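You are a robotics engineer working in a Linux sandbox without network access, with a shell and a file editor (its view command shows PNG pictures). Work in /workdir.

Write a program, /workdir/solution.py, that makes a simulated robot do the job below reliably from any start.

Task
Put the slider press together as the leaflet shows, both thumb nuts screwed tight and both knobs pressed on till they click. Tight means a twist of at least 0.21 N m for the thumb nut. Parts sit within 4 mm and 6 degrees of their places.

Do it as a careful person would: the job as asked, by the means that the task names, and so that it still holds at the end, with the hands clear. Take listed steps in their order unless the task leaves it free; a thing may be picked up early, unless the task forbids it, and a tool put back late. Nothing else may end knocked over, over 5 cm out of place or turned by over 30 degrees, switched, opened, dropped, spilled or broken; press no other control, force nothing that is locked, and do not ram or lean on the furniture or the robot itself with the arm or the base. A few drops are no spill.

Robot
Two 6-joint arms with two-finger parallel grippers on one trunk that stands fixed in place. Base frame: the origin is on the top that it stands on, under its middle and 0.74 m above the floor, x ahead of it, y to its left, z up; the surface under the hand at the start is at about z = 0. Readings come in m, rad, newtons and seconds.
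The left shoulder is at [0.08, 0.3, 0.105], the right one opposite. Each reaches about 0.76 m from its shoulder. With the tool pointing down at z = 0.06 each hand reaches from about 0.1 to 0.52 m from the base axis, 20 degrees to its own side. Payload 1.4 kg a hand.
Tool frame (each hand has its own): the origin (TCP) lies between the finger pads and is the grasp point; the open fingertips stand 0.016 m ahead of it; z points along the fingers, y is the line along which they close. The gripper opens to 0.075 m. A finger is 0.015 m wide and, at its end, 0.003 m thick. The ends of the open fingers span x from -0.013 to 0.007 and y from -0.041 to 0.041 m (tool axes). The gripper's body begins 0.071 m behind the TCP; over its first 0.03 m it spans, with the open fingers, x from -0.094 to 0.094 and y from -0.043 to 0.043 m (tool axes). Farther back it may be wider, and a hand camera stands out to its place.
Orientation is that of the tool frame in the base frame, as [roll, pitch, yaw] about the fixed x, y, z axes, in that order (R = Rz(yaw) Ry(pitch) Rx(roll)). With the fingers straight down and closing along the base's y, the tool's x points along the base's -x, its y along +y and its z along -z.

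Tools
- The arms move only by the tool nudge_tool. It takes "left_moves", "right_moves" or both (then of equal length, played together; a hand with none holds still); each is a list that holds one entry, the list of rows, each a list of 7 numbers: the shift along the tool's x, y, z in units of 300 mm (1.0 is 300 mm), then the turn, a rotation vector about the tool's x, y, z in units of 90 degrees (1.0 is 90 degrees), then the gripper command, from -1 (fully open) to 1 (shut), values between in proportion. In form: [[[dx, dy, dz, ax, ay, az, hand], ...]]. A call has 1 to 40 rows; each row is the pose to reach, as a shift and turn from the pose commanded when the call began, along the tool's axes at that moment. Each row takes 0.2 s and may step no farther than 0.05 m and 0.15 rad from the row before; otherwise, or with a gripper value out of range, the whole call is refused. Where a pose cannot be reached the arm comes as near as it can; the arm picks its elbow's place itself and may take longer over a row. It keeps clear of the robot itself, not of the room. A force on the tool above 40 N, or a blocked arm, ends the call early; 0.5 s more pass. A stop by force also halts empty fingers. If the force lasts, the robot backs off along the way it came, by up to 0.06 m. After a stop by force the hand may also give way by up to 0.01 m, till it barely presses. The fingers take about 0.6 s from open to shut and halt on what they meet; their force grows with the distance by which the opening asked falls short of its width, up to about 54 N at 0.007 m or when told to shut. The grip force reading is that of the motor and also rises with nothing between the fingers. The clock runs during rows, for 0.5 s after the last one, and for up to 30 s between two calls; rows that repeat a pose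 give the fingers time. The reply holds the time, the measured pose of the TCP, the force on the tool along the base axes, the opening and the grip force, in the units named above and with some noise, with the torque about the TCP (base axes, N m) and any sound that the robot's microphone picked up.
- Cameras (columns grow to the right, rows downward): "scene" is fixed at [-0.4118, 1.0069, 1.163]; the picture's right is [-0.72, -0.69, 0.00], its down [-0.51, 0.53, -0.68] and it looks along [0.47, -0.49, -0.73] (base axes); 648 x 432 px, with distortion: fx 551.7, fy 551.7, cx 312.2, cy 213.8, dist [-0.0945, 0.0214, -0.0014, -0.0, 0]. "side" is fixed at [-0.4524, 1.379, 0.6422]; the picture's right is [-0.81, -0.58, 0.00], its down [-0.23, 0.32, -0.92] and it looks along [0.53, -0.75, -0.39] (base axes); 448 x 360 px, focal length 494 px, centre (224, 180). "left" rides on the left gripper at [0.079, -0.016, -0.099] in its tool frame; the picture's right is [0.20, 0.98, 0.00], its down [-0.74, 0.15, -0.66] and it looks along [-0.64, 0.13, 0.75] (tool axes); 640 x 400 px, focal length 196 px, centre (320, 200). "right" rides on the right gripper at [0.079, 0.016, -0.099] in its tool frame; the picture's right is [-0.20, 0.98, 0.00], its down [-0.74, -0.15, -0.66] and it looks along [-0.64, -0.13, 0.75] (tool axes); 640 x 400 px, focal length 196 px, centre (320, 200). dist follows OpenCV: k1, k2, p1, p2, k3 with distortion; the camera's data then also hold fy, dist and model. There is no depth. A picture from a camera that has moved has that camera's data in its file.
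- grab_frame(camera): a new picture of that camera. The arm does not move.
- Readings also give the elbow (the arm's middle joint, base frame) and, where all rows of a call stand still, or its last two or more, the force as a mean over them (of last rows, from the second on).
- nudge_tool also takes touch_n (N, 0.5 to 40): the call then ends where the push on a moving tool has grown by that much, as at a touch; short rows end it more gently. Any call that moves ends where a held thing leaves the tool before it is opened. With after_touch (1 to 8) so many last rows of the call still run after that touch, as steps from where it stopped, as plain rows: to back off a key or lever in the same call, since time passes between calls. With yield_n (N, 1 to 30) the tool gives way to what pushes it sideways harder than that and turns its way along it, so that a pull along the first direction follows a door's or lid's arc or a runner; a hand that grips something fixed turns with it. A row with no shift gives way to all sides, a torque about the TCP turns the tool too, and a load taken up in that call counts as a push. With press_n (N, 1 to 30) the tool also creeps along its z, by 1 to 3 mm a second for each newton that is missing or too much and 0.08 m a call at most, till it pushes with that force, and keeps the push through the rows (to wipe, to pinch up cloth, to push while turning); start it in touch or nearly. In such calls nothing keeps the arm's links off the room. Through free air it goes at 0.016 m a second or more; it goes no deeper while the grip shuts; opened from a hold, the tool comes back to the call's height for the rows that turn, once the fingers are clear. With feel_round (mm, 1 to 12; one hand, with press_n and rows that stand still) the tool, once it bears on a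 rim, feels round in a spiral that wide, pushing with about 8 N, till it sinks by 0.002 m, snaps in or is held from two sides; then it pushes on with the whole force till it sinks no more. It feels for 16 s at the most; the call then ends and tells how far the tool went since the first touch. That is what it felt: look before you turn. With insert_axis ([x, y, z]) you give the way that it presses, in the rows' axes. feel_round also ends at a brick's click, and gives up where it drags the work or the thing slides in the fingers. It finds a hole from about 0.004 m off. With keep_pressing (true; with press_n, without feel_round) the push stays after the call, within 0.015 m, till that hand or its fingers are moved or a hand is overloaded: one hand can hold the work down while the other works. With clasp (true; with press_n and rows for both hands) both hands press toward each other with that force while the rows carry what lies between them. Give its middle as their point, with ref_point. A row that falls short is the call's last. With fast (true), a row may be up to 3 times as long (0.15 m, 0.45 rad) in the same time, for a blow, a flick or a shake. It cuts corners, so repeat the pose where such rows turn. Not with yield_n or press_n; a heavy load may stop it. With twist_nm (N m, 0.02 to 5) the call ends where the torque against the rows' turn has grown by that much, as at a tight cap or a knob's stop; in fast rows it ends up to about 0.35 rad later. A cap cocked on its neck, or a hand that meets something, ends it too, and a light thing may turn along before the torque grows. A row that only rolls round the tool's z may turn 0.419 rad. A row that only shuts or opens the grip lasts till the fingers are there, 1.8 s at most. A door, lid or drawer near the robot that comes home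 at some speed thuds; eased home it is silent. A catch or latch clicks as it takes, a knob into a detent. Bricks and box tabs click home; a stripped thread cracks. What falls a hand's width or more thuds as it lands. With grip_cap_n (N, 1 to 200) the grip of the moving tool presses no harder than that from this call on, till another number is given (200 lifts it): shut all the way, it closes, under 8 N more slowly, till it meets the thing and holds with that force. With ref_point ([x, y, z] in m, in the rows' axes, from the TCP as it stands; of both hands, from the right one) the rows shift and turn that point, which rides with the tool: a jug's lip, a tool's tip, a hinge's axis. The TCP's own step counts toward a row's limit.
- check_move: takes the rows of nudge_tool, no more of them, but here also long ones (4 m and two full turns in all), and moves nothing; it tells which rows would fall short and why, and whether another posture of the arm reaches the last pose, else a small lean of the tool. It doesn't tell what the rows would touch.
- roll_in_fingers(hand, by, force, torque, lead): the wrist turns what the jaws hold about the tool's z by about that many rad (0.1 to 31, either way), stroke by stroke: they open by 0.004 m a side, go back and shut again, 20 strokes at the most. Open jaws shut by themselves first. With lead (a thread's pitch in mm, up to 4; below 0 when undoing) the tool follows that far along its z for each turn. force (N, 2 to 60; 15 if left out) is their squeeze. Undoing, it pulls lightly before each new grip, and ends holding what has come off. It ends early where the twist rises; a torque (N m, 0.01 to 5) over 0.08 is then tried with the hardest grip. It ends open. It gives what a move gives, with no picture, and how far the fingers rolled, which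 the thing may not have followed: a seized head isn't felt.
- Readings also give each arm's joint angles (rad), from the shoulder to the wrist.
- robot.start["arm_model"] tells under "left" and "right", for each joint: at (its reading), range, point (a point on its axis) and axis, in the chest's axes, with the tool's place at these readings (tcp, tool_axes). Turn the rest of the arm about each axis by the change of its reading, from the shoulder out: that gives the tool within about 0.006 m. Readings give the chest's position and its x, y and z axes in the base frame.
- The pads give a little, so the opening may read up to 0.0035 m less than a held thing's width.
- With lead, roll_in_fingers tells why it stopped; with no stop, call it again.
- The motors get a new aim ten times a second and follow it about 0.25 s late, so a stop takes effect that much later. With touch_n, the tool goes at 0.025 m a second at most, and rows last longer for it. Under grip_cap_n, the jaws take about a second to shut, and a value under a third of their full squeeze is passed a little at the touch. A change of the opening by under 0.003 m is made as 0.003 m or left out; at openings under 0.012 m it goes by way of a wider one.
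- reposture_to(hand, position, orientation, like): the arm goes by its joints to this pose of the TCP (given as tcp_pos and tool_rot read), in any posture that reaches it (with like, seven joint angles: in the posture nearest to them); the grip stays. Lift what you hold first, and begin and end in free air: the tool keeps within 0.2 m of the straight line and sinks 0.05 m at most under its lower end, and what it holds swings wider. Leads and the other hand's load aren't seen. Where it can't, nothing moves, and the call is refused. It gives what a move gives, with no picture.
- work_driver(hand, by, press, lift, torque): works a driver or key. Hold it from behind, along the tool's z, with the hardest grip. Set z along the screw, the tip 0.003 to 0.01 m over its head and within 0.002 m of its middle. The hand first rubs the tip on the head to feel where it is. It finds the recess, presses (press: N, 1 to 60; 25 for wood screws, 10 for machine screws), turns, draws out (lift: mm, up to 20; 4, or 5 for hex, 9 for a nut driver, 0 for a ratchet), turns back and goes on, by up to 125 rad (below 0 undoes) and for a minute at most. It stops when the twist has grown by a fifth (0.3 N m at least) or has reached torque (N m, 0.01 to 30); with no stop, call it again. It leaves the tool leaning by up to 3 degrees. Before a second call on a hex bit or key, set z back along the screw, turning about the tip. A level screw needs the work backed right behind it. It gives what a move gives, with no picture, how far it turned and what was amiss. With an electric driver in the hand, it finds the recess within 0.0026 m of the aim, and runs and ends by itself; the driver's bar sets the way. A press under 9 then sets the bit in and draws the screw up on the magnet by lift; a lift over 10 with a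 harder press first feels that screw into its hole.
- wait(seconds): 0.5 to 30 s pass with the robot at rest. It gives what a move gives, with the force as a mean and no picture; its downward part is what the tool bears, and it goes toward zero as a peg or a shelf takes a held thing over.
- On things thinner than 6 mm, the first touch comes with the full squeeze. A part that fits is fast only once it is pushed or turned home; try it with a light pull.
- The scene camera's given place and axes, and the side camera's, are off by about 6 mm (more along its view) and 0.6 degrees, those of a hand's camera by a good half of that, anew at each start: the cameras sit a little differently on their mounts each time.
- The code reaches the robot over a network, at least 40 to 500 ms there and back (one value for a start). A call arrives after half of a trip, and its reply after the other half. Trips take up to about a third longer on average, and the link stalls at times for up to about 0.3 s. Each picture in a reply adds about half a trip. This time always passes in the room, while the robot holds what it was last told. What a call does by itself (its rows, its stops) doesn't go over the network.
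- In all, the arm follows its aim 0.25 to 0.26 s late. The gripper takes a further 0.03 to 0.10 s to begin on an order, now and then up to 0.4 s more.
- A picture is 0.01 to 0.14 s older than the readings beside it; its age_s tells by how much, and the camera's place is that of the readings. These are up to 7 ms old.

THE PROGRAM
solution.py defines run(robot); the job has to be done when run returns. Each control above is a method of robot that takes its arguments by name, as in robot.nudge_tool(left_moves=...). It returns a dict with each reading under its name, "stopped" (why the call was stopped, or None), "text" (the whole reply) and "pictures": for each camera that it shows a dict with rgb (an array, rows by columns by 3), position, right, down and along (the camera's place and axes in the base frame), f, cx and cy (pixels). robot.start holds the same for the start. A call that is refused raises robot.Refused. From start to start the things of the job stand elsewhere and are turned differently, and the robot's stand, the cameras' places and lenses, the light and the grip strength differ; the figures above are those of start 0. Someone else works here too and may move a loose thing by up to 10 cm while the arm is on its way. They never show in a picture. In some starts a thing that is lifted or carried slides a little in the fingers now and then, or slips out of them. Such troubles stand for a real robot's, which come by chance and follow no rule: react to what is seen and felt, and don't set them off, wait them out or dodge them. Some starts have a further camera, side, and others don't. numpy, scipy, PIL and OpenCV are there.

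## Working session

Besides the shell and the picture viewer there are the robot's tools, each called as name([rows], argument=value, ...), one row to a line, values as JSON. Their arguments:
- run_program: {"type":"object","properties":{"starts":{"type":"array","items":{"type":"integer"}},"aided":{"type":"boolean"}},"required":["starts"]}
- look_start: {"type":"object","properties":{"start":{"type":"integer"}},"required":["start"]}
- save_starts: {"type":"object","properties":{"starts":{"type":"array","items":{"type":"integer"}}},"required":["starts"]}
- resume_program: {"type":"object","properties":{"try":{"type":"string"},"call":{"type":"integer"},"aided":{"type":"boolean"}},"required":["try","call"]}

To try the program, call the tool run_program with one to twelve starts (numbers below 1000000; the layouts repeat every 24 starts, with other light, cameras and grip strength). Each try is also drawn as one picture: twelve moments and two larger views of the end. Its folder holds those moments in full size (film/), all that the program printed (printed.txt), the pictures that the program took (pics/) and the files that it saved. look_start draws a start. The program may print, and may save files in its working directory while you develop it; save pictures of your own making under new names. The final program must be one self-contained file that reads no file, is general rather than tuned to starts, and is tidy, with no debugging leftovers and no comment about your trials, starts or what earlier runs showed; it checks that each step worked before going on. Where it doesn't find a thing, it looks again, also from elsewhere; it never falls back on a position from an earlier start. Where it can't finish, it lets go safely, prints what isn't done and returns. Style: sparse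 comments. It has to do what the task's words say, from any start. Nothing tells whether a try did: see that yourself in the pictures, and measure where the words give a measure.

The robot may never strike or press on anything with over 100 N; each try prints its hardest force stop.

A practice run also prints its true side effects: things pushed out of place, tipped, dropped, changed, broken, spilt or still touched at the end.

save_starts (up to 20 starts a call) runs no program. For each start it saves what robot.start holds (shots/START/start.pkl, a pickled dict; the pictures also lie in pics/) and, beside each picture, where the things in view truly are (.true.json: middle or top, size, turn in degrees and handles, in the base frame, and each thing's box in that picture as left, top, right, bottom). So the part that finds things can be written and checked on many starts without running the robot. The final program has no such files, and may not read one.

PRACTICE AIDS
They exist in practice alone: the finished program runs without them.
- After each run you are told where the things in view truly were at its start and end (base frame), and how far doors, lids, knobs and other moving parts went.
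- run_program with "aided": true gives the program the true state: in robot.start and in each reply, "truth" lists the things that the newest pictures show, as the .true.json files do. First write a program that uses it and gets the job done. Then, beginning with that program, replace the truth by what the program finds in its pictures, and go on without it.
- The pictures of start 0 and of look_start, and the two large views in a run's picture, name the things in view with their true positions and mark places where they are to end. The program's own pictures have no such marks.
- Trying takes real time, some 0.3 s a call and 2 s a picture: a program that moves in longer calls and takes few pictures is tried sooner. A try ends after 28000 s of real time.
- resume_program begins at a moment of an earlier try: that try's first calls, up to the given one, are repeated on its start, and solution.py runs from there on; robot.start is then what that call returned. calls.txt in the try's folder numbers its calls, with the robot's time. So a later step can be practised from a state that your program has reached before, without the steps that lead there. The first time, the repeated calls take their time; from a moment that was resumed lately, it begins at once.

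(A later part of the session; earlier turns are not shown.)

```bash
cd /workdir; cat src/d_calib.py src/e_parts.py
```

```text
# ---------------------------------------------------------------- calibration

BASE_HALF, BASE_BOTTOM, BASE_TOP, ROUNDING = (.0648, .1297), .003, .019, .003
PAD_Y, PAD_RADIUS, PAD_TOP = .042, .0258, .025
BOARD_HALF, BOARD_TOP = .1375, .008
PICTURE_SPREAD = np.r_[[.0005] * 3, [.002] * 3]
# Straight stretches of a finger's outline: both ends (mm), the outward side and the points to use.
FINGER_EDGES = [((6.6, 3.3, 11), (6.5, 5.9, -3), (0, 1, 0), 4), ((6.9, 7.8, -14.1), (6.9, 19.6, -42.1), (0, 1, 0), 8),
                ((-10.4, -.1, 8.1), (-38.7, 1.4, -24.6), (-.3, -1, .3), 10), ((7.3, .3, 13), (7.3, 1.4, 13), (.5, 0, 1), 1)]


def seat_camera(arm, views):
    """Finds from the open fingers' outline where the camera sits on the hand."""
    lines = [(np.array(a) + np.subtract(b, a) * (k + .5) / n, np.subtract(b, a), out)
             for a, b, out, n in FINGER_EDGES for k in range(n)]
    points, tangents, outward = np.array(lines).swapaxes(0, 1)
    for reach in (16, 10, 5, 3, 2, 2):
        rows = []
        for view in views:
            own = view.from_tool()
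            own.free = np.ones_like(own.free)
            for side in (-1, 1):
                X = on_finger(points / 1000, side, view.width)
                m = across(X, tangents * [1, side, 1], outward * [1, side, 1], own.eye)
                uv, n, strength, _ = own.find_edges(X, m, reach, 'black')
                r, g = own.misfit(X, uv, n)
                rows.append((np.c_[g, r] / np.hypot(max(.3, reach / 4), r)[:, None])[strength > 15])
        J = np.vstack(rows + [np.eye(3, 4) / .005])
        arm.camera_seat = shifted(arm.camera_seat, np.linalg.lstsq(J[:, :3], J[:, 3], rcond=None)[0])
    for view in views:
        view.update()
        view.mask_hand()


class Landmark:
    """The press base or a board: x, y, yaw and how far it is from being square."""

    def __init__(self, colour, x, y, yaw):
        self.colour, self.state = colour, np.array([x, y, yaw, 0.])

    @property
    def T(self):
        return pose(about(2, self.state[2]), [*self.state[:2], 0])

    @property
    def half(self):
        return np.array(BASE_HALF) if self.colour == 'red' else BOARD_HALF + self.state[3] * np.array([1, -1])

    def outlines(self, eye):
        if self.colour == 'blue':
            return [(*slab_outline(self.half, 0, BOARD_TOP, ROUNDING, eye, .015), True)]
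        pads = [(*circle_outline([0, y, PAD_TOP], PAD_RADIUS, eye), False) for y in (-PAD_Y, PAD_Y)]
        return [(*slab_outline(BASE_HALF, BASE_BOTTOM, BASE_TOP, ROUNDING, eye, .008), True)] + pads

    def match(self, view, reach):
        T, found = self.T, []
        for X, m, inside in self.outlines(apply(inv(T), view.eye)):
            uv, n, strength, _ = view.find_edges(apply(T, X), m @ T[:3, :3].T, reach, self.colour, inside)
            good = (strength > 8) & (norm(apply(T, X) - view.eye, axis=1) < .7)
            found.append((X[good], uv[good], n[good]))
        return [np.vstack(part) for part in zip(*found)]

    def misfit(self, view, X, uv, n):
        """Edge distances with their derivatives by the camera's pose and by the own state."""
        T = self.T
        W = apply(T, X)
        r, g = view.misfit(W, uv, n)
        own = by_motion(g, W, T[:3, 3])[:, [0, 1, 5]]
        stretch = np.sum(g @ T[:3, :3] * X * [1, -1, 0], 1) / BOARD_HALF * (self.colour == 'blue')
        return r, -by_motion(g, W, view.eye), np.c_[own, stretch]


class TableGrid:
    def __init__(self, step):
        self.step = step
        self.xy = np.stack(np.meshgrid(np.arange(-.1, .8, step), np.arange(-.9, 1., step), indexing='ij'), -1)

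    def at(self, z):
        return np.concatenate([self.xy, np.full(self.xy.shape[:2] + (1,), z)], -1)


def vote(views, X, colour):
    """How much the views that see each of a grid of points show that colour there."""
    total, weight = 0, 0
    for view in views:
        uv = view.project(X)
        w = sample(view.free, uv) * ramp(norm(X - view.eye, axis=-1), .65, .3)
        total, weight = total + w * sample(view.map(colour), uv), weight + w
    return np.float32(total / np.maximum(weight, .3))


def find_rectangles(grid, votes, half, count, border=.03):
    """The likeliest places (x, y, yaw) of a rectangle among the votes."""
    k = np.arange(-int(.22 / grid.step), int(.22 / grid.step) + 1) * grid.step
    offsets = np.stack(np.meshgrid(k, k, indexing='ij'), -1)
    yaws, scores, found = deg(np.arange(-90, 90, 4)), [], []
    for yaw in yaws:
        beyond = (np.abs(offsets @ about(2, yaw)[:2, :2]) - half).max(-1)
        inner, band = beyond < 0, (beyond > 0) & (beyond < border)
        scores.append(cv2.filter2D(votes, -1, np.float32(inner / inner.sum() - .7 * band / band.sum()),
                                   borderType=cv2.BORDER_CONSTANT))
    scores = np.array(scores)
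    for _ in range(count):
        a, i, j = np.unravel_index(scores.argmax(), scores.shape)
        if scores[a, i, j] > .25:
            found.append((*grid.xy[i, j], yaws[a]))
        scores[:, norm(grid.xy - grid.xy[i, j], axis=-1) < 1.8 * min(half)] = 0
    return found


def find_landmarks(views):
    grid = TableGrid(.008)
    kinds = ('red', BASE_HALF, BASE_TOP, 1), ('blue', [BOARD_HALF] * 2, BOARD_TOP, 2)
    return [Landmark(colour, *place) for colour, half, z, count in kinds
            for place in find_rectangles(grid, vote(views, grid.at(z), colour), half, count)]


def calibrate(arms, marks, views, reaches):
    """Fits both arms' errors and the landmarks' places to the edges in all views."""
    n = len(SPREAD)
    size = 2 * n + 4 * len(marks)
    for reach in reaches:
        matches = [[mark.match(view, reach) for mark in marks] for view in views]
        noise = max(.4, reach / 5)
        for _ in range(3):
            H = np.diag(np.r_[SPREAD, SPREAD, [.05, .05, .2, .003] * len(marks)] ** -2.)
            b = -H @ np.r_[arms[0].error, arms[1].error, np.zeros(size - 2 * n)]
            own = []
            for view, found in zip(views, matches):
                rows, first = [], n * arms.index(view.arm)
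                for k, (mark, edges) in enumerate(zip(marks, found)):
                    r, by_camera, by_mark = mark.misfit(view, *edges)
                    J = np.zeros((len(r), size + 7))
                    J[:, first:first + n] = by_camera @ view.by_error
                    J[:, 2 * n + 4 * k:2 * n + 4 * k + 4] = by_mark
                    J[:, size:] = np.c_[by_camera, -r]
                    rows.append(J / (2 * np.hypot(noise, r))[:, None])
                J = np.vstack(rows)
                M = J.T @ J
                M[size:-1, size:-1] += np.diag(PICTURE_SPREAD ** -2.)
                M[size:-1, -1] -= view.deviation / PICTURE_SPREAD ** 2
                S = np.linalg.solve(M[size:-1, size:-1], M[size:-1])
                M = M[:size] - M[:size, size:-1] @ S
                H, b = H + M[:, :size], b + M[:, -1]
                own.append(S)
            x = np.linalg.solve(H, b)
            for k, arm in enumerate(arms):
                arm.error += x[k * n:(k + 1) * n]
            for k, mark in enumerate(marks):
                step = x[2 * n + 4 * k:2 * n + 4 * k + 4]
                mark.state += step
                for found in matches:
                    found[k][0] *= 1 + step[3] * np.array([1, -1, 0]) / BOARD_HALF
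            for view, S in zip(views, own):
                view.deviation += S[:, -1] - S[:, :size] @ x
                view.update()
    return matches


# ---------------------------------------------------------------- parts
# A part's origin is the middle of its underside when it stands as the leaflet shows it.

class Round:
    """A turned part: its section as (radius, height) in mm, up the outside and down the bore."""

    def __init__(self, name, colour, outside, bore=()):
        self.name, self.colour = name, colour
        self.outside = np.array(outside) / 1000
        self.section = np.vstack([self.outside, np.array(bore or [(0, outside[-1][1]), (0, outside[0][1])]) / 1000])
        self.radius, self.height = self.outside.max(0)
        a = np.arange(16) * np.pi / 8
        self.hull = np.vstack([np.c_[r * np.cos(a), r * np.sin(a), z + 0 * a] for p, q in zip(self.outside, self.outside[1:])
                               for r, z in np.linspace(p, q, 2 + int(norm(q - p) / .02))])
        self.hull = np.unique(self.hull, axis=0)
        z = np.linspace(self.outside[0, 1], self.height, 60)
        self.bulk = UP * np.average(z, weights=np.interp(z, *self.outside.T[::-1]) ** 3)
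        self.outlines = {}

    def rests(self):
        """The tilts at which it can lie on a flat top."""
        rim = np.vstack([self.outside, self.outside * [-1, 1]])
        rim = rim[cv2.convexHull(np.float32(rim), returnPoints=False).ravel()]
        return sorted(abs(np.arctan2(q[1] - p[1], q[0] - p[0])) for p, q in zip(rim, np.roll(rim, -1, 0))
                      if p[0] + q[0] >= 0 and norm(q - p) > (.012 if self.height > .1 else .004))

    def distance(self, X):
        r, z = np.hypot(X[..., 0], X[..., 1]), X[..., 2]
        return np.min([corner_distance(r - max(r0, r1), np.abs(z - (z0 + z1) / 2) - (z1 - z0) / 2)
                       for (r0, z0), (r1, z1) in zip(self.outside, self.outside[1:]) if z1 > z0], 0)

    def hides(self, X, eye):
        d = eye - X
        dz = np.where(np.abs(d[:, 2]) < 1e-7, 1e-7, d[:, 2])
        (r0, z0), (r1, z1) = self.section.T[..., None], np.roll(self.section, -1, 0).T[..., None]
        ends = np.stack([z0 - X[:, 2] - 1e-7, z1 - X[:, 2] + 1e-7]) / dz
        # Along each ray, within each band of the section: the squared radius less that of the band's cone.
        slope = (r1 - r0) / (ends[1] - ends[0])
        first = r0 - slope * ends[0]
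        a, b, c = np.sum(d[:, :2] ** 2, 1), np.sum(X[:, :2] * d[:, :2], 1), np.sum(X[:, :2] ** 2, 1)
        t0, t1 = np.clip(ends.min(0), 0, 1), np.clip(ends.max(0), 0, 1)
        t = np.stack([t0, t1, np.clip((slope * first - b) / (a - slope ** 2 + 1e-15), t0, t1)])
        beyond = a * t * t + 2 * b * t + c - (first + slope * t) ** 2
        return np.any((t1 > t0) & (beyond.min(0) < 0) & (beyond.max(0) > 0), 0)

    def outline(self, eye):
        key = round(np.log(norm(eye)) / .1), round(np.arctan2(np.hypot(*eye[:2]), eye[2]) / .035)
        if key not in self.outlines:
            away, polar = np.exp(key[0] * .1), key[1] * .035 + 1e-3
            self.outlines[key] = self.trace(away * np.array([np.sin(polar), 0, np.cos(polar)]), max(.002, away / 70))
        R = about(2, np.arctan2(eye[1], eye[0]))
        return [X @ R.T for X in self.outlines[key]]

    def trace(self, eye, step):
        along = unit(np.roll(self.section, -1, 0) - self.section)
        faces = along[:, ::-1] * [1, -1]
        corners = unit(faces + np.roll(faces, 1, 0))
        pieces = []
        for (r, z), (out, up) in zip(self.section, corners):
            if r > 0:
                X, m = circle_outline([0, 0, z], r, eye, int(np.clip(6.3 * r / step, 8, 40)))
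                pieces.append((X, m, X * [1, 1, 0] * out / r + up * UP))
        for p, q, (out, up) in zip(self.outside, self.outside[1:], faces):
            turn = (p[0] * out - up * (eye[2] - p[1])) / (out * np.hypot(*eye[:2]) + 1e-9)
            if abs(turn) < .9 and norm(q - p) > .003:
                r, z = np.linspace(p, q, 3 + int(norm(q - p) / step / 1.5))[1:-1].T[..., None]
                for a in np.arctan2(eye[1], eye[0]) + np.arccos(turn) * np.array([-1, 1]):
                    radial = np.array([np.cos(a), np.sin(a), 0])
                    pieces.append((r * radial + z * UP, *[out * radial + up * UP + 0 * z] * 2))
        X, m, lift = (np.vstack(p) for p in zip(*pieces))
        seen = ~self.hides(X + 1e-4 * lift, eye)
        return X[seen], m[seen]


class Block:
    def __init__(self, name, half, height, colour=None, holes=(), rounding=ROUNDING):
        self.name, self.half, self.height, self.colour, self.holes = name, np.array(half), height, colour, holes
        self.radius, self.rounding, self.bulk = norm(half), rounding, height / 2 * UP
        steps = [np.linspace(-h, h, 2 + int(h / .008)) for h in half]
        self.hull = np.stack(np.meshgrid(*steps, [0, height]), -1).reshape(-1, 3)

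    def distance(self, X):
        flat = corner_distance(np.abs(X[..., 0]) - self.half[0], np.abs(X[..., 1]) - self.half[1])
        return corner_distance(flat, np.abs(X[..., 2] - self.height / 2) - self.height / 2)

    def hides(self, X, eye):
        d = eye - X
        ends = (np.array([[*-self.half, 0], [*self.half, self.height]])[:, None] - X) / np.where(d == 0, 1e-9, d)
        return np.maximum(ends.min(0).max(1), 0) < np.minimum(ends.max(0).min(1), 1)

    def outline(self, eye):
        if eye[2] < self.height / 2:
            X, m = self.outline(eye * [1, 1, -1] + self.height * UP)
            return X * [1, 1, -1] + self.height * UP, m * [1, 1, -1]
        step = max(.002, norm(eye) / 70)
        pieces = [slab_outline(self.half, 0, self.height, self.rounding, eye, 1.5 * step)]
        for y, r in self.holes:
            X, m = circle_outline([0, y, self.height], r, eye, int(np.clip(6.3 * r / step, 10, 24)))
            pieces.append((X, -m))
        return tuple(np.vstack(p) for p in zip(*pieces))


def corner_distance(a, b):
    return np.hypot(np.maximum(a, 0), np.maximum(b, 0)) + np.minimum(np.maximum(a, b), 0)


POST_Y, POST_SHOULDER, POST_TOP = .106, .103, .129
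DISC = Round('disc', 'white', [(25.5, 0), (25.5, 12)])
RING = Round('ring', None, [(30, 0), (30, 42)], [(27.1, 42), (27.1, 0)])
PLUNGER = Round('plunger', 'white', [(25.6, 0), (25.6, 12), (6, 12), (6, 104.3), (4.4, 106)])
NUT = Round('thumb nut', None, [(8, 0), (8, 4.5), (14.6, 4.5), (14.6, 15)], [(4.4, 15), (4.4, 0)])
BUSH = Round('bush', 'yellow', [(9.3, 0), (9.3, 11.2), (13.6, 11.2), (13.6, 22)], [(6.7, 22), (6.7, 0)])
KNOB = Round('knob', 'black', [(11.6, 0), (11.6, 16.5), (16.9, 19), (16.9, 29.6), (14.2, 34)],
             [(0, 34), (0, 14), (6.5, 14), (6.5, 0)])
BRIDGE = Block('bridge', (.018, .124), .012, 'red',
               [(-POST_Y, .0047), (-PAD_Y, .0102), (PAD_Y, .0102), (POST_Y, .0047)], .001)
POST = Round('post', None, [(8, 19), (8, 103), (3.9, 103), (3.9, 127.5), (2.9, 129)])
PAD = Round('pad', None, [(25.7, 19), (25.7, 25), (3, 25), (3, 29)])
KIT = [DISC, DISC, RING, RING, PLUNGER, PLUNGER, BRIDGE, NUT, NUT, BUSH, BUSH, KNOB, KNOB]


class Thing:
    def __init__(self, shape, T):
        self.shape, self.T = shape, T
        self.size = np.hypot(shape.radius, shape.height / 2)
        self.fitted = False

    @property
    def axis(self):
        return self.T[:3, 2]

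    @property
    def middle(self):
        return apply(self.T, [0, 0, self.shape.height / 2])

    @property
    def centre(self):
        return apply(self.T, self.shape.bulk)

    @property
    def bounds(self):
        X = apply(self.T, self.shape.hull)
        return X.min(0) - .002, X.max(0) + .002

    def distance(self, X):
        return self.shape.distance(apply(inv(self.T), X))

    def may_hide(self, other, eye):
        return capsule_distance(self.middle, eye, other.middle) < self.size + other.size

    def hides(self, X, eye):
        back = inv(self.T)
        return self.shape.hides(apply(back, X + .0008 * unit(eye - X)), apply(back, eye))
```

```bash
cd /workdir; cat src/f_world.py src/g_motion.py src/h_fit.py
```

```text
# ---------------------------------------------------------------- collisions

WALL_X = .77
MAST = Round('mast', None, [(55, 0), (55, 800)])
FOOT_PLATE = Block('foot plate', (.04, .1), .02)
PLATE = Block('base plate', BASE_HALF, BASE_TOP - BASE_BOTTOM)
LEAFLET, LEAFLET_SLOPE = Block('leaflet', (.162, .21), .1), deg(55.3)


class World:
    """Everything that the arms must keep clear of."""

    def __init__(self):
        self.arms = []
        self.fixed = [Thing(MAST, np.eye(4))]
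        self.press, self.parts = [], []

    @property
    def things(self):
        return self.fixed + self.press + self.parts

    def missing(self):
        shapes = list(KIT)
        for part in self.parts:
            shapes.remove(part.shape)
        return shapes

    def gaps(self, X, radii=0., ignore=(), reach=.05):
        """Distances of balls from the room and the things in it; exact up to reach."""
        radii = np.broadcast_to(radii, X.shape[:-1])
        gap = np.minimum(X[..., 2], WALL_X - X[..., 0]) - radii
        x, y, z = (np.ascontiguousarray(c) for c in np.moveaxis(X, -1, 0))
        for thing in self.things:
            if thing not in ignore:
                (x0, y0, _), (x1, y1, z1) = thing.bounds
                near = np.maximum(np.maximum(np.maximum(x0 - x, x - x1), np.maximum(y0 - y, y - y1)), z - z1) < radii + reach
                if near.any():
                    gap[near] = np.minimum(gap[near], thing.distance(X[near]) - radii[near])
        return gap

    def floor(self, X):
        """The height of what a loose part would lie on at these places."""
        height = np.zeros(X.shape[:-1])
        for thing in self.fixed + self.press:
            if isinstance(thing.shape, Block) and thing.shape is not LEAFLET:
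                top = thing.T[2, 3] + thing.shape.height
                height = np.maximum(height, top * (thing.distance(X * [1, 1, 0] + thing.middle[2] * UP) < -.002))
        return height

    def lay(self, shape, R, places):
        """The poses of a shape, turned by R, let down with its bulk over each place."""
        hull = (shape.hull - shape.bulk) @ R.T
        hull = hull[hull[:, 2] < hull[:, 2].min() + BASE_TOP]
        places = np.atleast_2d(places) * [1, 1, 0]
        heights = (self.floor(places[:, None] + hull) - hull[:, 2]).max(1)
        return pose(R, places + heights[:, None] * UP - R @ shape.bulk)


def capsule_distance(X, a, b):
    d = b - a
    t = np.clip(np.sum((X - a) * d, -1, keepdims=True) / np.sum(d * d, -1, keepdims=True), 0, 1)
    return norm(X - a - t * d, axis=-1)


class Body(Kinematics):
    """An arm's shape, and ways through the room for it."""

    def __init__(self, start, name, world):
        super().__init__(start, name)
        self.world = world
        self.held, self.in_hand = None, None
        self.parked = np.array([self.side * 1.3, -.1, 1.55, 1., 0, 0])
        world.arms.append(self)
        world.fixed.append(Thing(FOOT_PLATE, self.foot))

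    def skeleton(self, j):
        T, points, _ = chain(self.true_joints(j))
        return self.true_foot() @ T, apply(self.true_foot(), points)

    def clearance(self, j, width, ignore=(), load=None, reach=.05):
        """The least gap between the arm, with the load's points (tool frame), and anything else."""
        T, P = self.skeleton(np.atleast_2d(j))
        hand = self.hand_balls(width)
        if load is not None:
            hand = np.vstack([hand, np.c_[load, np.zeros(len(load))]])
        s = np.linspace(1, 0, 6, endpoint=False)[:, None]
        links = [P[:, None, k] * (1 - s) + P[:, None, k + 1] * s for k in (2, 1)]
        X = np.concatenate([apply(T, hand[:, :3])] + links, 1)
        radii = np.r_[hand[:, 3], [.048] * 12]
        gap = self.world.gaps(X, radii, (*ignore, self.held), reach)
        n = len(hand)
        for k, thickness in ((0, .055), (1, .042)):
            own = capsule_distance(X[:, :n], P[:, None, k], P[:, None, k + 1]) - thickness - radii[:n]
            gap[:, :n] = np.minimum(gap[:, :n], own)
        gap = gap.min(1)
        for other in self.world.arms:
            if other is not self:
                U, Q = other.skeleton(other.parked)
                Q = np.vstack([Q[:5], apply(U, [[0, 0, -.09], [0, 0, 0]])])
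                big = radii > .015
                for a, b, thickness in zip(Q, Q[1:], (.06, .05, .05, .05, .1, .1)):
                    gap = np.minimum(gap, (capsule_distance(X[:, big], a, b) - radii[big]).min(1) - thickness)
        return gap

    def load(self):
        return None if self.held is None else apply(self.in_hand, self.held.shape.hull)

    def between(self, a, b, step):
        """Joint rows from a to b in which no part of the hand goes much farther than step."""
        probe = chain(a + (b - a) * np.linspace(0, 1, 9)[:, None])[0]
        turns = np.arccos(np.clip((np.sum(probe[1:, :3, :3] * probe[:-1, :3, :3], (1, 2)) - 1) / 2, -1, 1))
        length = 8 * np.maximum(norm(np.diff(probe[:, :3, 3], axis=0), axis=1), .36 * turns).max()
        return a + (b - a) * np.linspace(0, 1, 2 + int(length / step))[1:, None]

    def route(self, start, goal, width, ignore=(), margin=.025):
        """Joint waypoints to the goal that keep the margin, or near both ends what gap these leave."""
        load, rng = self.load(), np.random.default_rng(0)
        ends = np.array([start, goal])
        end_gaps, end_poses = self.clearance(ends, width, ignore, load), self.tool_pose(ends)
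        marks = np.array([[0, 0, 0], [.085, 0, -.1], [-.09, 0, -.07]])

        def free(j):
            away = norm(apply(self.tool_pose(j), marks)[:, None] - apply(end_poses, marks), axis=-1).max(-1)
            needed = np.minimum(margin, (end_gaps - .002 + .1 * np.maximum(away - .02, 0)).min(1))
            return self.clearance(j, width, ignore, load, margin) > needed

        nodes, known = ends, {}
        for spread in (0, .25, .5, .9):
            if spread:
                lifted = [self.joints(shifted(T, z * UP)) for T in end_poses for z in (.03, .07, .12)]
                mix = rng.choice([0, 0, .3, .5, .7, 1, 1], 80)[:, None]
                extra = start + (goal - start) * mix + spread * (rng.normal(size=(80, 6)) * [.4, .4, .5, .5, .4, 1]
                                                                 - [0, .6, .4, 0, 0, 0])
                extra = np.vstack([lifted, extra])
                extra = extra[self.spare(extra) > .02]
                nodes = np.vstack([nodes, extra[free(extra)][:30]]) if len(extra) else nodes
            cost = norm((nodes[:, None] - nodes) * [2, 2, 1.5, 1, 1, .5], axis=-1) + .1
            for _ in range(150):
                for (a, b), good in known.items():
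                    if not good:
                        cost[a, b] = cost[b, a] = 0
                length, before = dijkstra(cost, indices=0, return_predecessors=True)
                if np.isinf(length[1]):
                    break
                way = [1]
                while way[0]:
                    way.insert(0, before[way[0]])
                for a, b in zip(way, way[1:]):
                    if (a, b) not in known:
                        known[a, b] = free(self.between(nodes[a], nodes[b], .018)).all()
                    if not known[a, b]:
                        break
                else:
                    return nodes[way[1:]]
        if margin > .01:
            return self.route(start, goal, width, ignore, .008)
        raise Trouble(f'no free way for the {self.name} arm')


# ---------------------------------------------------------------- motion

SHAKE = np.array([.009, .011, -.012, .012, .012, .013])


class Arm(Body):
    def __init__(self, robot, name, world):
        super().__init__(robot.start, name, world)
        self.robot = robot
        self.aim = self.j.copy()
        self.opening = OPEN
        self.reply = robot.start

    @property
    def T(self):
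        return self.tool_pose(self.j, self.swung)

    def take(self, reply):
        self.reply = reply
        for arm in self.world.arms:
            arm.read(reply)
        if self.held is not None:
            self.held.T = self.T @ self.in_hand

    def play(self, path, opening=None, **options):
        """Runs joint rows; gives the reason if they were cut short."""
        path = np.atleast_2d(path)
        openings = np.broadcast_to(self.opening if opening is None else opening, len(path))
        while len(path):
            steps = inv(chain(self.aim)[0]) @ chain(path[:40])[0]
            rows = []
            for D, width in zip(steps, openings):
                turn = rotvec(D[:3, :3])
                rows.append([*(D[:3, 3] / .3).tolist(), *(turn / (np.pi / 2)).tolist(),
                             float(np.clip(1 - 2 * width / OPEN, -1, 1))])
                if norm(turn) > 2:
                    break
            self.take(self.robot.nudge_tool(**{self.name + '_moves': [rows]}, **options))
            self.aim, self.opening = path[len(rows) - 1].copy(), openings[len(rows) - 1]
            path, openings = path[len(rows):], openings[len(rows):]
            cut = self.reply['stopped'] or next((key for key in self.reply if 'out of reach' in key), None)
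            if cut or 'press_n' in options:
                self.aim = self.j.copy()
            if cut and self.held and 'left the tool' in cut:
                raise Lost(self.held, 'slipped out of the fingers')
            if cut:
                return cut

    def travel(self, goal, opening=None, ignore=()):
        """Goes to the joint readings goal along a free way."""
        opening = self.opening if opening is None else opening
        width = self.width if self.held else max(opening, self.width)
        way = [self.aim, *self.route(self.j, goal, width, ignore)]
        step = .03 if self.held else .04
        cut = self.play(np.vstack([self.between(a, b, step) for a, b in zip(way, way[1:])]), opening)
        if cut:
            raise Trouble(f'the {self.name} arm stopped on its way: {cut}')

    def settle(self, goal, within=.0006, size=1.):
        """Works the joints free of their friction with a dying shake about the goal."""
        for attempt in range(4):
            centre = goal if attempt == 0 else self.aim + .7 * (goal - self.j)
            self.play([centre + size * SHAKE * (1 - k / 12) * (-1) ** k for k in range(13)])
            miss = motion(self.tool_pose(goal), self.tool_pose(self.j))
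            if norm(miss[:3] * [1, 1, .7]) < within:
                break
        self.aim = goal.copy()

    def glide(self, goal, step=.008):
        """A short straight move that is known to be free."""
        cut = self.play(self.between(self.aim, goal, step))
        if cut:
            raise Trouble(f'the {self.name} hand was stopped: {cut}')

    def reach(self, T):
        j = self.joints(T)
        if self.spare(j) < 0:
            raise Trouble(f'the {self.name} arm does not reach there')
        return j

    def line(self, shift, step=.01):
        """Joint rows that shift the tool in a straight line."""
        T = self.tool_pose(self.aim)
        s = np.linspace(0, 1, 2 + int(norm(shift) / step))[1:, None]
        path = self.joints(shifted(T, s * shift))
        return path[np.cumprod(self.spare(path) > -.001) > 0]

    def set_grip(self, opening, **options):
        self.play([self.aim] * 2, opening, **options)

    def look(self):
        return View(self, self.robot.grab_frame(camera=self.name)['pictures'][self.name])


# ---------------------------------------------------------------- measuring parts

def find_outline(thing, view, reach, others=()):
    """The thing's outline points (own frame) with their edges in the picture, and how many could be seen."""
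    X, m = thing.shape.outline(apply(inv(thing.T), view.eye))
    W = apply(thing.T, X)
    uv, n, strength, seen = view.find_edges(W, m @ thing.T[:3, :3].T, reach)
    for other in others:
        if other is not thing and other.may_hide(thing, view.eye):
            seen &= ~other.hides(W, view.eye)
    good = seen & (strength > 5)
    return X[good], uv[good], n[good], strength[good], seen.sum()


def fit(things, views, expected, spread, reaches, others=()):
    """Moves things as one body until their outlines lie on the edges in the views.

    expected is a frame on that body, whose place is known to spread along and about its own axes.
    Gives the frame's new pose.
    """
    frame = expected
    prior = np.kron(np.eye(2), expected[:3, :3].T) / np.array(spread)[:, None]
    for reach in reaches:
        found = [(thing, view, find_outline(thing, view, reach, others)) for thing in things for view in views]
        for _ in range(3):
            rows = [np.c_[prior, prior @ motion(expected, frame)]]
            for thing, view, (X, uv, n, strength, _) in found:
                W = apply(thing.T, X)
                r, g = view.misfit(W, uv, n)
                noise = max(.4, reach / 4)
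                weight = np.sqrt(np.minimum(strength / 20, 1)) / (2 * noise * (1 + (r / noise / 2) ** 2))
                rows.append(np.c_[by_motion(g, W, frame[:3, 3]), r] * weight[:, None])
            J = np.vstack(rows)
            step = moved(frame, -np.linalg.lstsq(J[:, :6], J[:, 6], rcond=None)[0]) @ inv(frame)
            frame = step @ frame
            for thing in things:
                thing.T = step @ thing.T
    return frame


def agreement(thing, views, others=()):
    """The share of the thing's visible outline that lies on edges."""
    hits, total = 0, 0
    for view in views:
        X, uv, n, strength, seen = find_outline(thing, view, 2, others)
        r = view.misfit(apply(thing.T, X), uv, n)[0]
        hits, total = hits + np.sum(np.exp(-(r / .9) ** 2) * ramp(strength, 3, 12)), total + seen
    return hits / max(total, 20)
```

```bash
cd /workdir; cat src/i_find.py src/j_plan.py src/m_job.py
```

```text
# ---------------------------------------------------------------- finding things

PANEL = Block('panel', (.0335, .069), .0002, 'red', rounding=0)
# The leaflet's red panel and its body, from the middle of its lower edge.
TO_PANEL = pose(about(1, -LEAFLET_SLOPE)) @ pose(p=[.0555, -.101, 0])
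TO_BODY = pose(about(1, -LEAFLET_SLOPE)) @ pose(p=[.167, 0, -.099])
FOUND = .6
GROOVES = .008, .0169


def find_leaflet(views):
    grid, best = TableGrid(.008), (.3, None)
    inner = [(x, y, 0) for x in (-.025, .025) for y in np.linspace(-.06, .06, 5)]
    outer = [(x, y, 0) for x in (-.044, .044) for y in (-.06, 0, .06)] + [(x, y, 0) for x in (-.025, .025) for y in (-.08, .08)]
    points = apply(TO_PANEL, inner + outer)
    votes = {z: vote(views, grid.at(z), 'red') for z in set(points[:, 2])}
    for yaw in deg(np.arange(-40, 41, 2)):
        cells = np.round(points @ about(2, yaw).T / grid.step).astype(int)
        seen = [np.roll(votes[z], (-i, -j), (0, 1)) for z, (i, j, _) in zip(points[:, 2], cells)]
        score = np.mean(seen[:len(inner)], 0) - np.mean(seen[len(inner):], 0)
        if score.max() > best[0]:
            best = score.max(), pose(about(2, yaw), grid.at(0)[np.unravel_index(score.argmax(), score.shape)])
    if best[1] is not None:
        panel = Thing(PANEL, best[1] @ TO_PANEL)
        frame = fit([panel], best_views(views, panel.middle), best[1], [.005, .005, 1e-4, 1e-4, 1e-4, .05], (5, 3, 2))
        return Thing(LEAFLET, frame @ TO_BODY)


def best_views(views, spot, count=5):
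    around = spot + .015 * np.vstack([np.eye(3), -np.eye(3)])
    return sorted((view for view in views if view.sees(around).mean() > .8 and norm(view.eye - spot) < .55),
                  key=lambda view: norm(view.eye - spot))[:count]


def busy_spots(views, least):
    """Places where the views agree on edges of several directions, the busiest first."""
    grid, total, weight = TableGrid(.003), 0, 0
    X = grid.at(.012)
    for view in views:
        uv = view.project(X)
        free = cv2.erode(sample(view.free, uv), np.ones((5, 5))) > .99
        a, b, c = gradients(sample(view.rgb, uv))
        a, b, c, share = (cv2.GaussianBlur(np.float32(t), (0, 0), 3.3) for t in (*(free / (a + c + 64) * [a, b, c]), free))
        minor = ((a + c) / 2 - np.hypot((a - c) / 2, b)) / np.maximum(share, .1)
        w = ramp(share, .5, .9) * ramp(norm(X - view.eye, axis=-1), .6, .25) ** 2
        total, weight = total + w * np.log(minor + .005), weight + w
    busy = np.exp((total + .1 * np.log(.005)) / (weight + .1))
    X, busy = X[busy > least], busy[busy > least]
    while len(X):
        spot = X[busy.argmax()]
        yield spot
        far = norm(X - spot, axis=1) > .022
        X, busy = X[far], busy[far]


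def gradients(image):
    x, y = cv2.Sobel(image, -1, 1, 0) / 8, cv2.Sobel(image, -1, 0, 1) / 8
    return (x * x).sum(-1), (x * y).sum(-1), (y * y).sum(-1)


class Patch:
    """A spot's surroundings in a view, at one scale, with the edges sorted by direction."""
    HALF, PIXEL, WAYS = 96, .00125, 8

    def __init__(self, view, spot):
        self.eye = view.eye
        self.R = turn_onto(UP, unit(spot - view.eye))
        self.f = norm(spot - view.eye) / self.PIXEL
        k = (np.arange(2 * self.HALF + 1) - self.HALF) / self.f
        uv = view.project(self.eye + np.stack([*np.meshgrid(k, k, indexing='xy'), np.ones((len(k),) * 2)], -1) @ self.R.T)
        self.free = cv2.erode(sample(view.free, uv), np.ones((5, 5)), borderValue=0) > .99
        a, b, c = gradients(sample(view.rgb, uv))
        strength, edges = ramp(np.sqrt(a + c), 1, 5) * self.free, []
        for way in np.arange(self.WAYS) * np.pi / self.WAYS:
            x, y = np.cos(way), np.sin(way)
            edge = np.float32(strength * ((a * x * x + 2 * b * x * y + c * y * y) / (a + c + 1e-6)) ** 6)
            edges.append(cv2.GaussianBlur(edge, (0, 0), 1.2) - .8 * cv2.GaussianBlur(edge, (0, 0), 6))
        self.edges = np.array(edges)

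    def match(self, shape, poses):
        """For poses that are turned alike: the edges along the outline, and its visible length."""
        T = poses[len(poses) // 2]
        X, m = shape.outline((self.eye - T[:3, 3]) @ T[:3, :3])
        X, m = (Y[::1 + len(Y) // 80] @ T[:3, :3].T @ self.R for Y in (X, m))
        Y = X + ((poses[:, :3, 3] - self.eye) @ self.R)[:, None]
        u, v = (np.clip(self.f * Y[..., k] / Y[..., 2] + self.HALF + .5, 0, 2 * self.HALF).astype(int) for k in (0, 1))
        way = np.round(np.arctan2(m[:, 1], m[:, 0]) / np.pi * self.WAYS).astype(int) % self.WAYS
        return np.array([self.edges[way, v, u].mean(1), self.free[v, u].mean(1)])


def attitudes(shape, standing):
    """How a turned part may lie: on an end, else on its side or leaning on an edge."""
    step = .006 / np.hypot(shape.radius, shape.height / 2)
    lean = np.arange(step, max(.35, 2.2 * step), step)
    tilts = [*shape.rests(), *lean] + list(np.pi - lean) * (shape is not PLUNGER)
    tilts = [tilt for tilt in tilts if (shape not in (RING, DISC) or tilt < 2) and (np.sin(tilt) < .01 or not standing)]
    return [about(2, yaw) @ about(1, tilt) for tilt in tilts
            for yaw in np.linspace(0, 2 * np.pi, 1 + int(2 * np.pi * np.sin(tilt) / step), endpoint=False)]


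def colour_share(part, views):
    X = apply(part.T, part.shape.bulk + .7 * (part.shape.hull - part.shape.bulk))
    maps = [sample(view.map(part.shape.colour or 'yellow'), view.project(X)[None])[0, view.sees(X)] for view in views]
    share = np.concatenate(maps + [[0]]).mean()
    return ramp(share, .1, .5) if part.shape.colour else ramp(share, .5, .2)


def rests_flat(part, world):
    X = apply(part.T, part.shape.hull)
    X = X[X[:, 2] < X[:, 2].min() + .001]
    X = X[world.floor(X) > X[:, 2] - .002]
    return len(X) > 2 and cv2.pointPolygonTest(cv2.convexHull(np.float32(X[:, :2])), part.middle[:2].tolist(), True) > 0


def fit_resting(part, views, world, reaches):
    """Fits a loose part; one that nearly stands on an end is taken to do so."""
    fit([part], views, pose(p=part.centre), [.004, .004, .002, .15, .15, .15], reaches, world.things)
    flat = turn_onto(part.axis, UP * np.sign(part.axis[2])) @ part.T[:3, :3]
    trial = Thing(part.shape, world.lay(part.shape, flat, part.centre)[0])
    if abs(part.axis[2]) > .95 and rests_flat(trial, world):
        fit([trial], views, pose(p=trial.centre), [.003, .003, .0005, .005, .005, .1], (3, 2), world.things)
        if agreement(trial, views, world.things) > agreement(part, views, world.things) - .06:
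            part.T = trial.T


def flipped(part):
    return part.T @ pose(about(0, np.pi), part.shape.height * UP)


def grooved(disc, views):
    """How much the disc's faces show grooves on its top and the pin's hole below, not the other way round."""
    total = 0
    for view in views:
        on_top = (view.eye - disc.middle) @ disc.axis > 0

        def shade(radius):
            X = apply(disc.T, circle_outline(on_top * DISC.height * UP, radius, UP)[0])
            return np.log(sample(view.rgb, view.project(X)[None])[0].sum(1) + 1), view.sees(X)

        def darker(radius, *beside):
            shades, seen = zip(*map(shade, (radius, *beside)))
            seen = np.all(seen, 0)
            return np.mean((np.mean(shades[1:], 0) - shades[0])[seen]) if seen.sum() > 8 else 0

        signs = sum(darker(r, r - .002, r + .002) for r in GROOVES) - .3 * darker(.002, .0055)
        total += signs * (view.eye - disc.middle) @ disc.axis / norm(view.eye - disc.middle) ** 3
    return total


def identify(spot, shapes, views, world, standing=False):
    """For each shape that may lie near the spot: its likeness and its likeliest pose."""
    views = best_views(views, spot)
    k = np.linspace(-.015, .015, 11)
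    places = spot + np.stack(np.meshgrid(k, k, [0]), -1).reshape(-1, 3)
    shapes = [shape for shape in shapes if views and not (shape.colour and vote(views, places[None], shape.colour).max() < .3)]
    patches, found = [Patch(view, spot) for view in views[:4] if shapes], []

    def match(shape, poses):
        edges, length = sum(patch.match(shape, poses) for patch in patches)
        return edges / (length + .08 * len(patches))

    def likeness(part):
        return colour_share(part, views) * (1.9 * match(part.shape, part.T[None])[0] + .5 * agreement(part, views, world.things))

    for shape in shapes:
        trials, chosen = [], []
        level = not np.ptp(world.floor(spot + (places - spot) * (1 + shape.radius / .015)))
        for R in attitudes(shape, standing):
            poses = shifted(world.lay(shape, R, spot)[0], places - spot) if level else world.lay(shape, R, places)
            score = match(shape, poses)
            trials.append((score.max(), Thing(shape, poses[score.argmax()])))
        trials.sort(key=lambda trial: -trial[0])
        for score, part in trials:
            if score > max(.1, .6 * trials[0][0]) and len(chosen) < 5 and all(part.axis @ c.axis < .93 for c in chosen):
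                chosen.append(part)
        for part in chosen:
            fit_resting(part, views, world, (3, 2, 2))
            if shape is DISC and grooved(part, views) < 0:
                part.T = flipped(part)
        chosen = [(likeness(part), part) for part in chosen if not any(overlap(part, thing) for thing in world.things)]
        found += sorted(chosen, key=lambda f: -f[0])[:1]
    return found


def find_bridge(views, world):
    grid, found = TableGrid(.005), []
    X = grid.at(.016)
    known = [thing for thing in world.things if thing.shape in (PLATE, LEAFLET)]
    votes = vote(views, X, 'red') * np.all([thing.distance(X) > .004 for thing in known], 0)
    for x, y, yaw in find_rectangles(grid, np.float32(votes), BRIDGE.half, 2, .015):
        near = best_views(views, np.array([x, y, .01]), 6)
        for roll in (0, np.pi / 2):
            part = Thing(BRIDGE, world.lay(BRIDGE, about(2, yaw) @ about(1, roll), [x, y, 0])[0])
            fit([part], near, pose(about(2, yaw), part.middle), [.005, .008, .004, .05, .1, .05], (6, 4, 3, 2), world.things)
            found.append((1.4 * agreement(part, near, world.things) * colour_share(part, near), part))
    return found


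def overlap(a, b):
    if norm(a.middle - b.middle) > a.size + b.size:
        return False
    return min(a.distance(apply(b.T, b.shape.hull)).min(), b.distance(apply(a.T, a.shape.hull)).min(),
               a.distance(b.centre) - .006, b.distance(a.centre) - .006) < -.0045


def share_out(found, wanted):
    """The likeliest parts, at most one in a place and one for each wanted shape."""
    places = []
    for score, part in sorted(found, key=lambda f: -f[0]):
        place = next((place for place in places if overlap(place[0][1], part)), None)
        if score > FOUND and place is None:
            places.append([(score, part)])
        elif score > FOUND:
            place.append((score, part))
    best = [[next((f for f in place if f[1].shape is shape), (0, None)) for shape in wanted] for place in places]
    scores = np.reshape([[f[0] for f in row] for row in best], (len(places), len(wanted)))
    return [best[i][k] for i, k in zip(*linear_sum_assignment(scores, maximize=True)) if scores[i, k]]


def find_parts(views, world):
    """Adds to the world those missing parts that the views show."""
    if BRIDGE in world.missing():
        world.parts += [part for _, part in share_out(find_bridge(views, world), [BRIDGE])]
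    for standing, least in ((True, .09), (False, .09), (False, .05)):
        wanted, found = [shape for shape in world.missing() if shape is not BRIDGE], []
        solid = [thing for thing in world.things if isinstance(thing.shape, Round) or thing.shape in (LEAFLET, BRIDGE)]
        for spot in busy_spots(views, least) if wanted else ():
            in_reach = min(norm(spot - arm.foot[:3, 3]) for arm in world.arms) < .67
            if in_reach and min(thing.distance(spot + [[0, 0, 0], [0, 0, .012]]).min() for thing in solid) > .003:
                found += identify(spot, dict.fromkeys(wanted), views, world, standing)
        for score, part in share_out(found, wanted):
            score, part = max([(score + .02, part)] + identify(part.centre, [part.shape], views, world), key=lambda f: f[0])
            part.score = score
            world.parts.append(part)


# ---------------------------------------------------------------- grasps

ANCHOR = np.array([0, 0, .01])
HOVER = .03
# Where the fingers' ends may take each part: height on its axis, width there and a cost.
HOLDS = {
    DISC: [(.0085, .051, 0), (.0105, .051, .2), (.0025, .051, .3)],
    RING: [(.026, .06, 0), (.034, .06, .3)],
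    PLUNGER: [(.07, .012, 0), (.09, .012, .3), (.035, .012, .5)],
    BRIDGE: [(.0085, .036, 0), (.0105, .036, .2)],
    NUT: [(.009, .029, 0), (.011, .029, .2)],
    BUSH: [(.019, .028, 0), (.005, .021, .2)],
    KNOB: [(.023, .034, 0)],
}


class Grasps:
    """All ways to hold a shape: tool poses in its frame, by hold and by spin about its axis."""

    def __init__(self, shape):
        pitches = deg(np.arange(-180, 180, 7.5))
        self.height, self.width, cost = np.repeat(np.array(HOLDS[shape]), len(pitches), 0).T
        self.pitch = np.tile(pitches, len(HOLDS[shape]))
        self.cost = cost / 2
        self.spins = deg(np.arange(90, 450, 180 if shape is BRIDGE else 10))
        self.poses = pose(tool(self.spins, self.pitch[:, None]), self.height[:, None, None] * UP) @ pose(p=-ANCHOR)


GRASPS = {shape: Grasps(shape) for shape in HOLDS}


def grasp_costs(arm, part, T, rise=HOVER, gap=.016):
    """The cost of every grasp of the part standing at T, coming from rise above; inf where it fails."""
    grasps, was = GRASPS[part.shape], part.T
    poses = T @ grasps.poses
    cost = np.full(poses.shape[:2], np.inf)
    index = np.nonzero(poses[..., 2, 2] < -.3)
    poses = poses[index]
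    levels = np.r_[0, np.linspace(.008, rise, 2 + int(rise / .035))]
    path = np.stack([arm.joints(shifted(poses, z * UP)) for z in levels], 1)
    spare = arm.spare(path).min(1)
    good = (spare > .04) & (np.abs(path[..., 4]).max(1) < 1.)
    room = np.ones(len(poses))
    part.T = T
    widths = np.minimum(grasps.width[index[0]] + gap, OPEN)
    for width in np.unique(widths):
        for k in range(len(levels)):
            these = np.nonzero(good & (widths == width))[0]
            if len(these):
                free = arm.clearance(path[these, k], width, reach=.01)
                good[these] = free > (.0015 if k else .001)
                room[these] = np.minimum(room[these], free if k else 1)
    part.T = was
    j = path[:, 0]
    effort = (3 * (1 + poses[:, 2, 2]) + .3 * j[:, 4] ** 2 + .05 * j[:, 5] ** 2 + .5 * ramp(spare, .2, .04)
              + .6 * ramp(j[:, 2], 1.2, .5) + 1.5 * ramp(room, gap / 2.2, 0) + grasps.cost[index[0]])
    cost[index] = np.where(good, effort, np.inf)
    return cost


# ---------------------------------------------------------------- the job

# Survey poses about each arm's foot: bearing, distance, height, pitch and roll.
SURVEY = ([(a, .31, .185, .15, 85) for a in (95, 60, 25, -10, -45)] + [(a, .38, .21, .3, 0) for a in (-55, -15, 25)]
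          + [(a, .31, .185, .15, -85) for a in (-55, -20, 15, 50)] + [(60, .38, .21, .3, 0)])
# For each part: its distance from the press's middle, its seat's height, and the height at which it first meets something.
PLACES = {
    DISC: (PAD_Y, PAD_TOP, .03),
    RING: (PAD_Y, BASE_TOP, .037),
    PLUNGER: (PAD_Y, .037, .061),
    BRIDGE: (0, POST_SHOULDER, .143),
    NUT: (POST_Y, POST_TOP, POST_TOP),
    BUSH: (PAD_Y, .11, .143),
    KNOB: (PAD_Y, .128, .143),
}


class Job:
    def __init__(self, robot):
        self.world = World()
        self.arms = [Arm(robot, name, self.world) for name in ('left', 'right')]
        self.views = []

    def survey(self):
        for arm in self.arms:
            arm.play(arm.line(.04 * UP, .03))
        for arm in self.arms:
            arm.travel(arm.parked)
        for arm in self.arms:
            for bearing, r, z, pitch, roll in SURVEY:
                a = deg(bearing) * arm.side
                arm.travel(arm.reach(arm.foot @ pose(tool(a, pitch, deg(roll) * arm.side), [r * np.cos(a), r * np.sin(a), z])))
                self.views.append(arm.look())
            arm.travel(arm.parked)
            seat_camera(arm, [view for view in self.views if view.arm is arm])
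        marks = find_landmarks(self.views)
        calibrate(self.arms, marks, self.views, (30, 20, 12, 6, 3, 3))
        self.base = marks[0].T
        self.world.press = [Thing(PLATE, shifted(self.base, BASE_BOTTOM * UP))] + [
            Thing(shape, self.base @ pose(p=[0, side * y, 0])) for shape, y in ((POST, POST_Y), (PAD, PAD_Y)) for side in (-1, 1)]
        self.world.fixed += [Thing(Block('board', mark.half, BOARD_TOP), mark.T) for mark in marks[1:]]

    def use(self, arm):
        for other in self.arms:
            if other is not arm and np.abs(other.j - other.parked).max() > .1:
                other.travel(other.parked)

    def pick(self, arm, part, hold, spin):
        grasps = GRASPS[part.shape]
        self.use(arm)
        hover = arm.reach(shifted(part.T @ grasps.poses[hold, spin], HOVER * UP))
        arm.travel(hover, min(grasps.width[hold] + .016, OPEN))
        arm.settle(hover, .002)
        view = arm.look()
        self.refine(part, view)
        goal = arm.reach(part.T @ grasps.poses[hold, spin])
        arm.glide(arm.reach(shifted(arm.tool_pose(goal), HOVER * UP)))
        arm.glide(arm.reach(shifted(arm.tool_pose(goal), .002 * UP)))
        arm.settle(goal, .0008, .6)
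        arm.set_grip(0)
        if abs(arm.width - grasps.width[hold] + .001) > .004:
            raise Trouble('missed')
        arm.held, arm.in_hand = part, inv(arm.T) @ part.T
        arm.in_hand[1, 3] -= apply(arm.in_hand, grasps.height[hold] * UP)[1]
        arm.play(arm.line(HOVER * UP))

    def refine(self, part, view):
        flat = part.axis[2] > .999
        frame = pose(p=part.middle)
        fit([part], [view], frame, [.004, .004, .0004 if flat else .002, *[.005 if flat else .05] * 2, .05], (6, 3, 2), self.world.things)

    def measure_held(self, arm, view):
        part = Thing(arm.held.shape, arm.in_hand)
        fit([part], [view.from_tool()], pose(p=ANCHOR), [.0015, .0003, .001, .006, .04, .02], (6, 3, 2))
        arm.in_hand = part.T
        arm.held.T = arm.T @ arm.in_hand

    def measure_press(self, view):
        """The press's pose as this view has it."""
        pieces = [Thing(t.shape, t.T) for t in self.world.press + [p for p in self.world.parts if p.fitted]]
        held = [view.arm.held] if view.arm.held else []
        return fit(pieces, [view], self.base, [.002, .002, .001, .005, .005, .01], (6, 3, 2), pieces + held)
```

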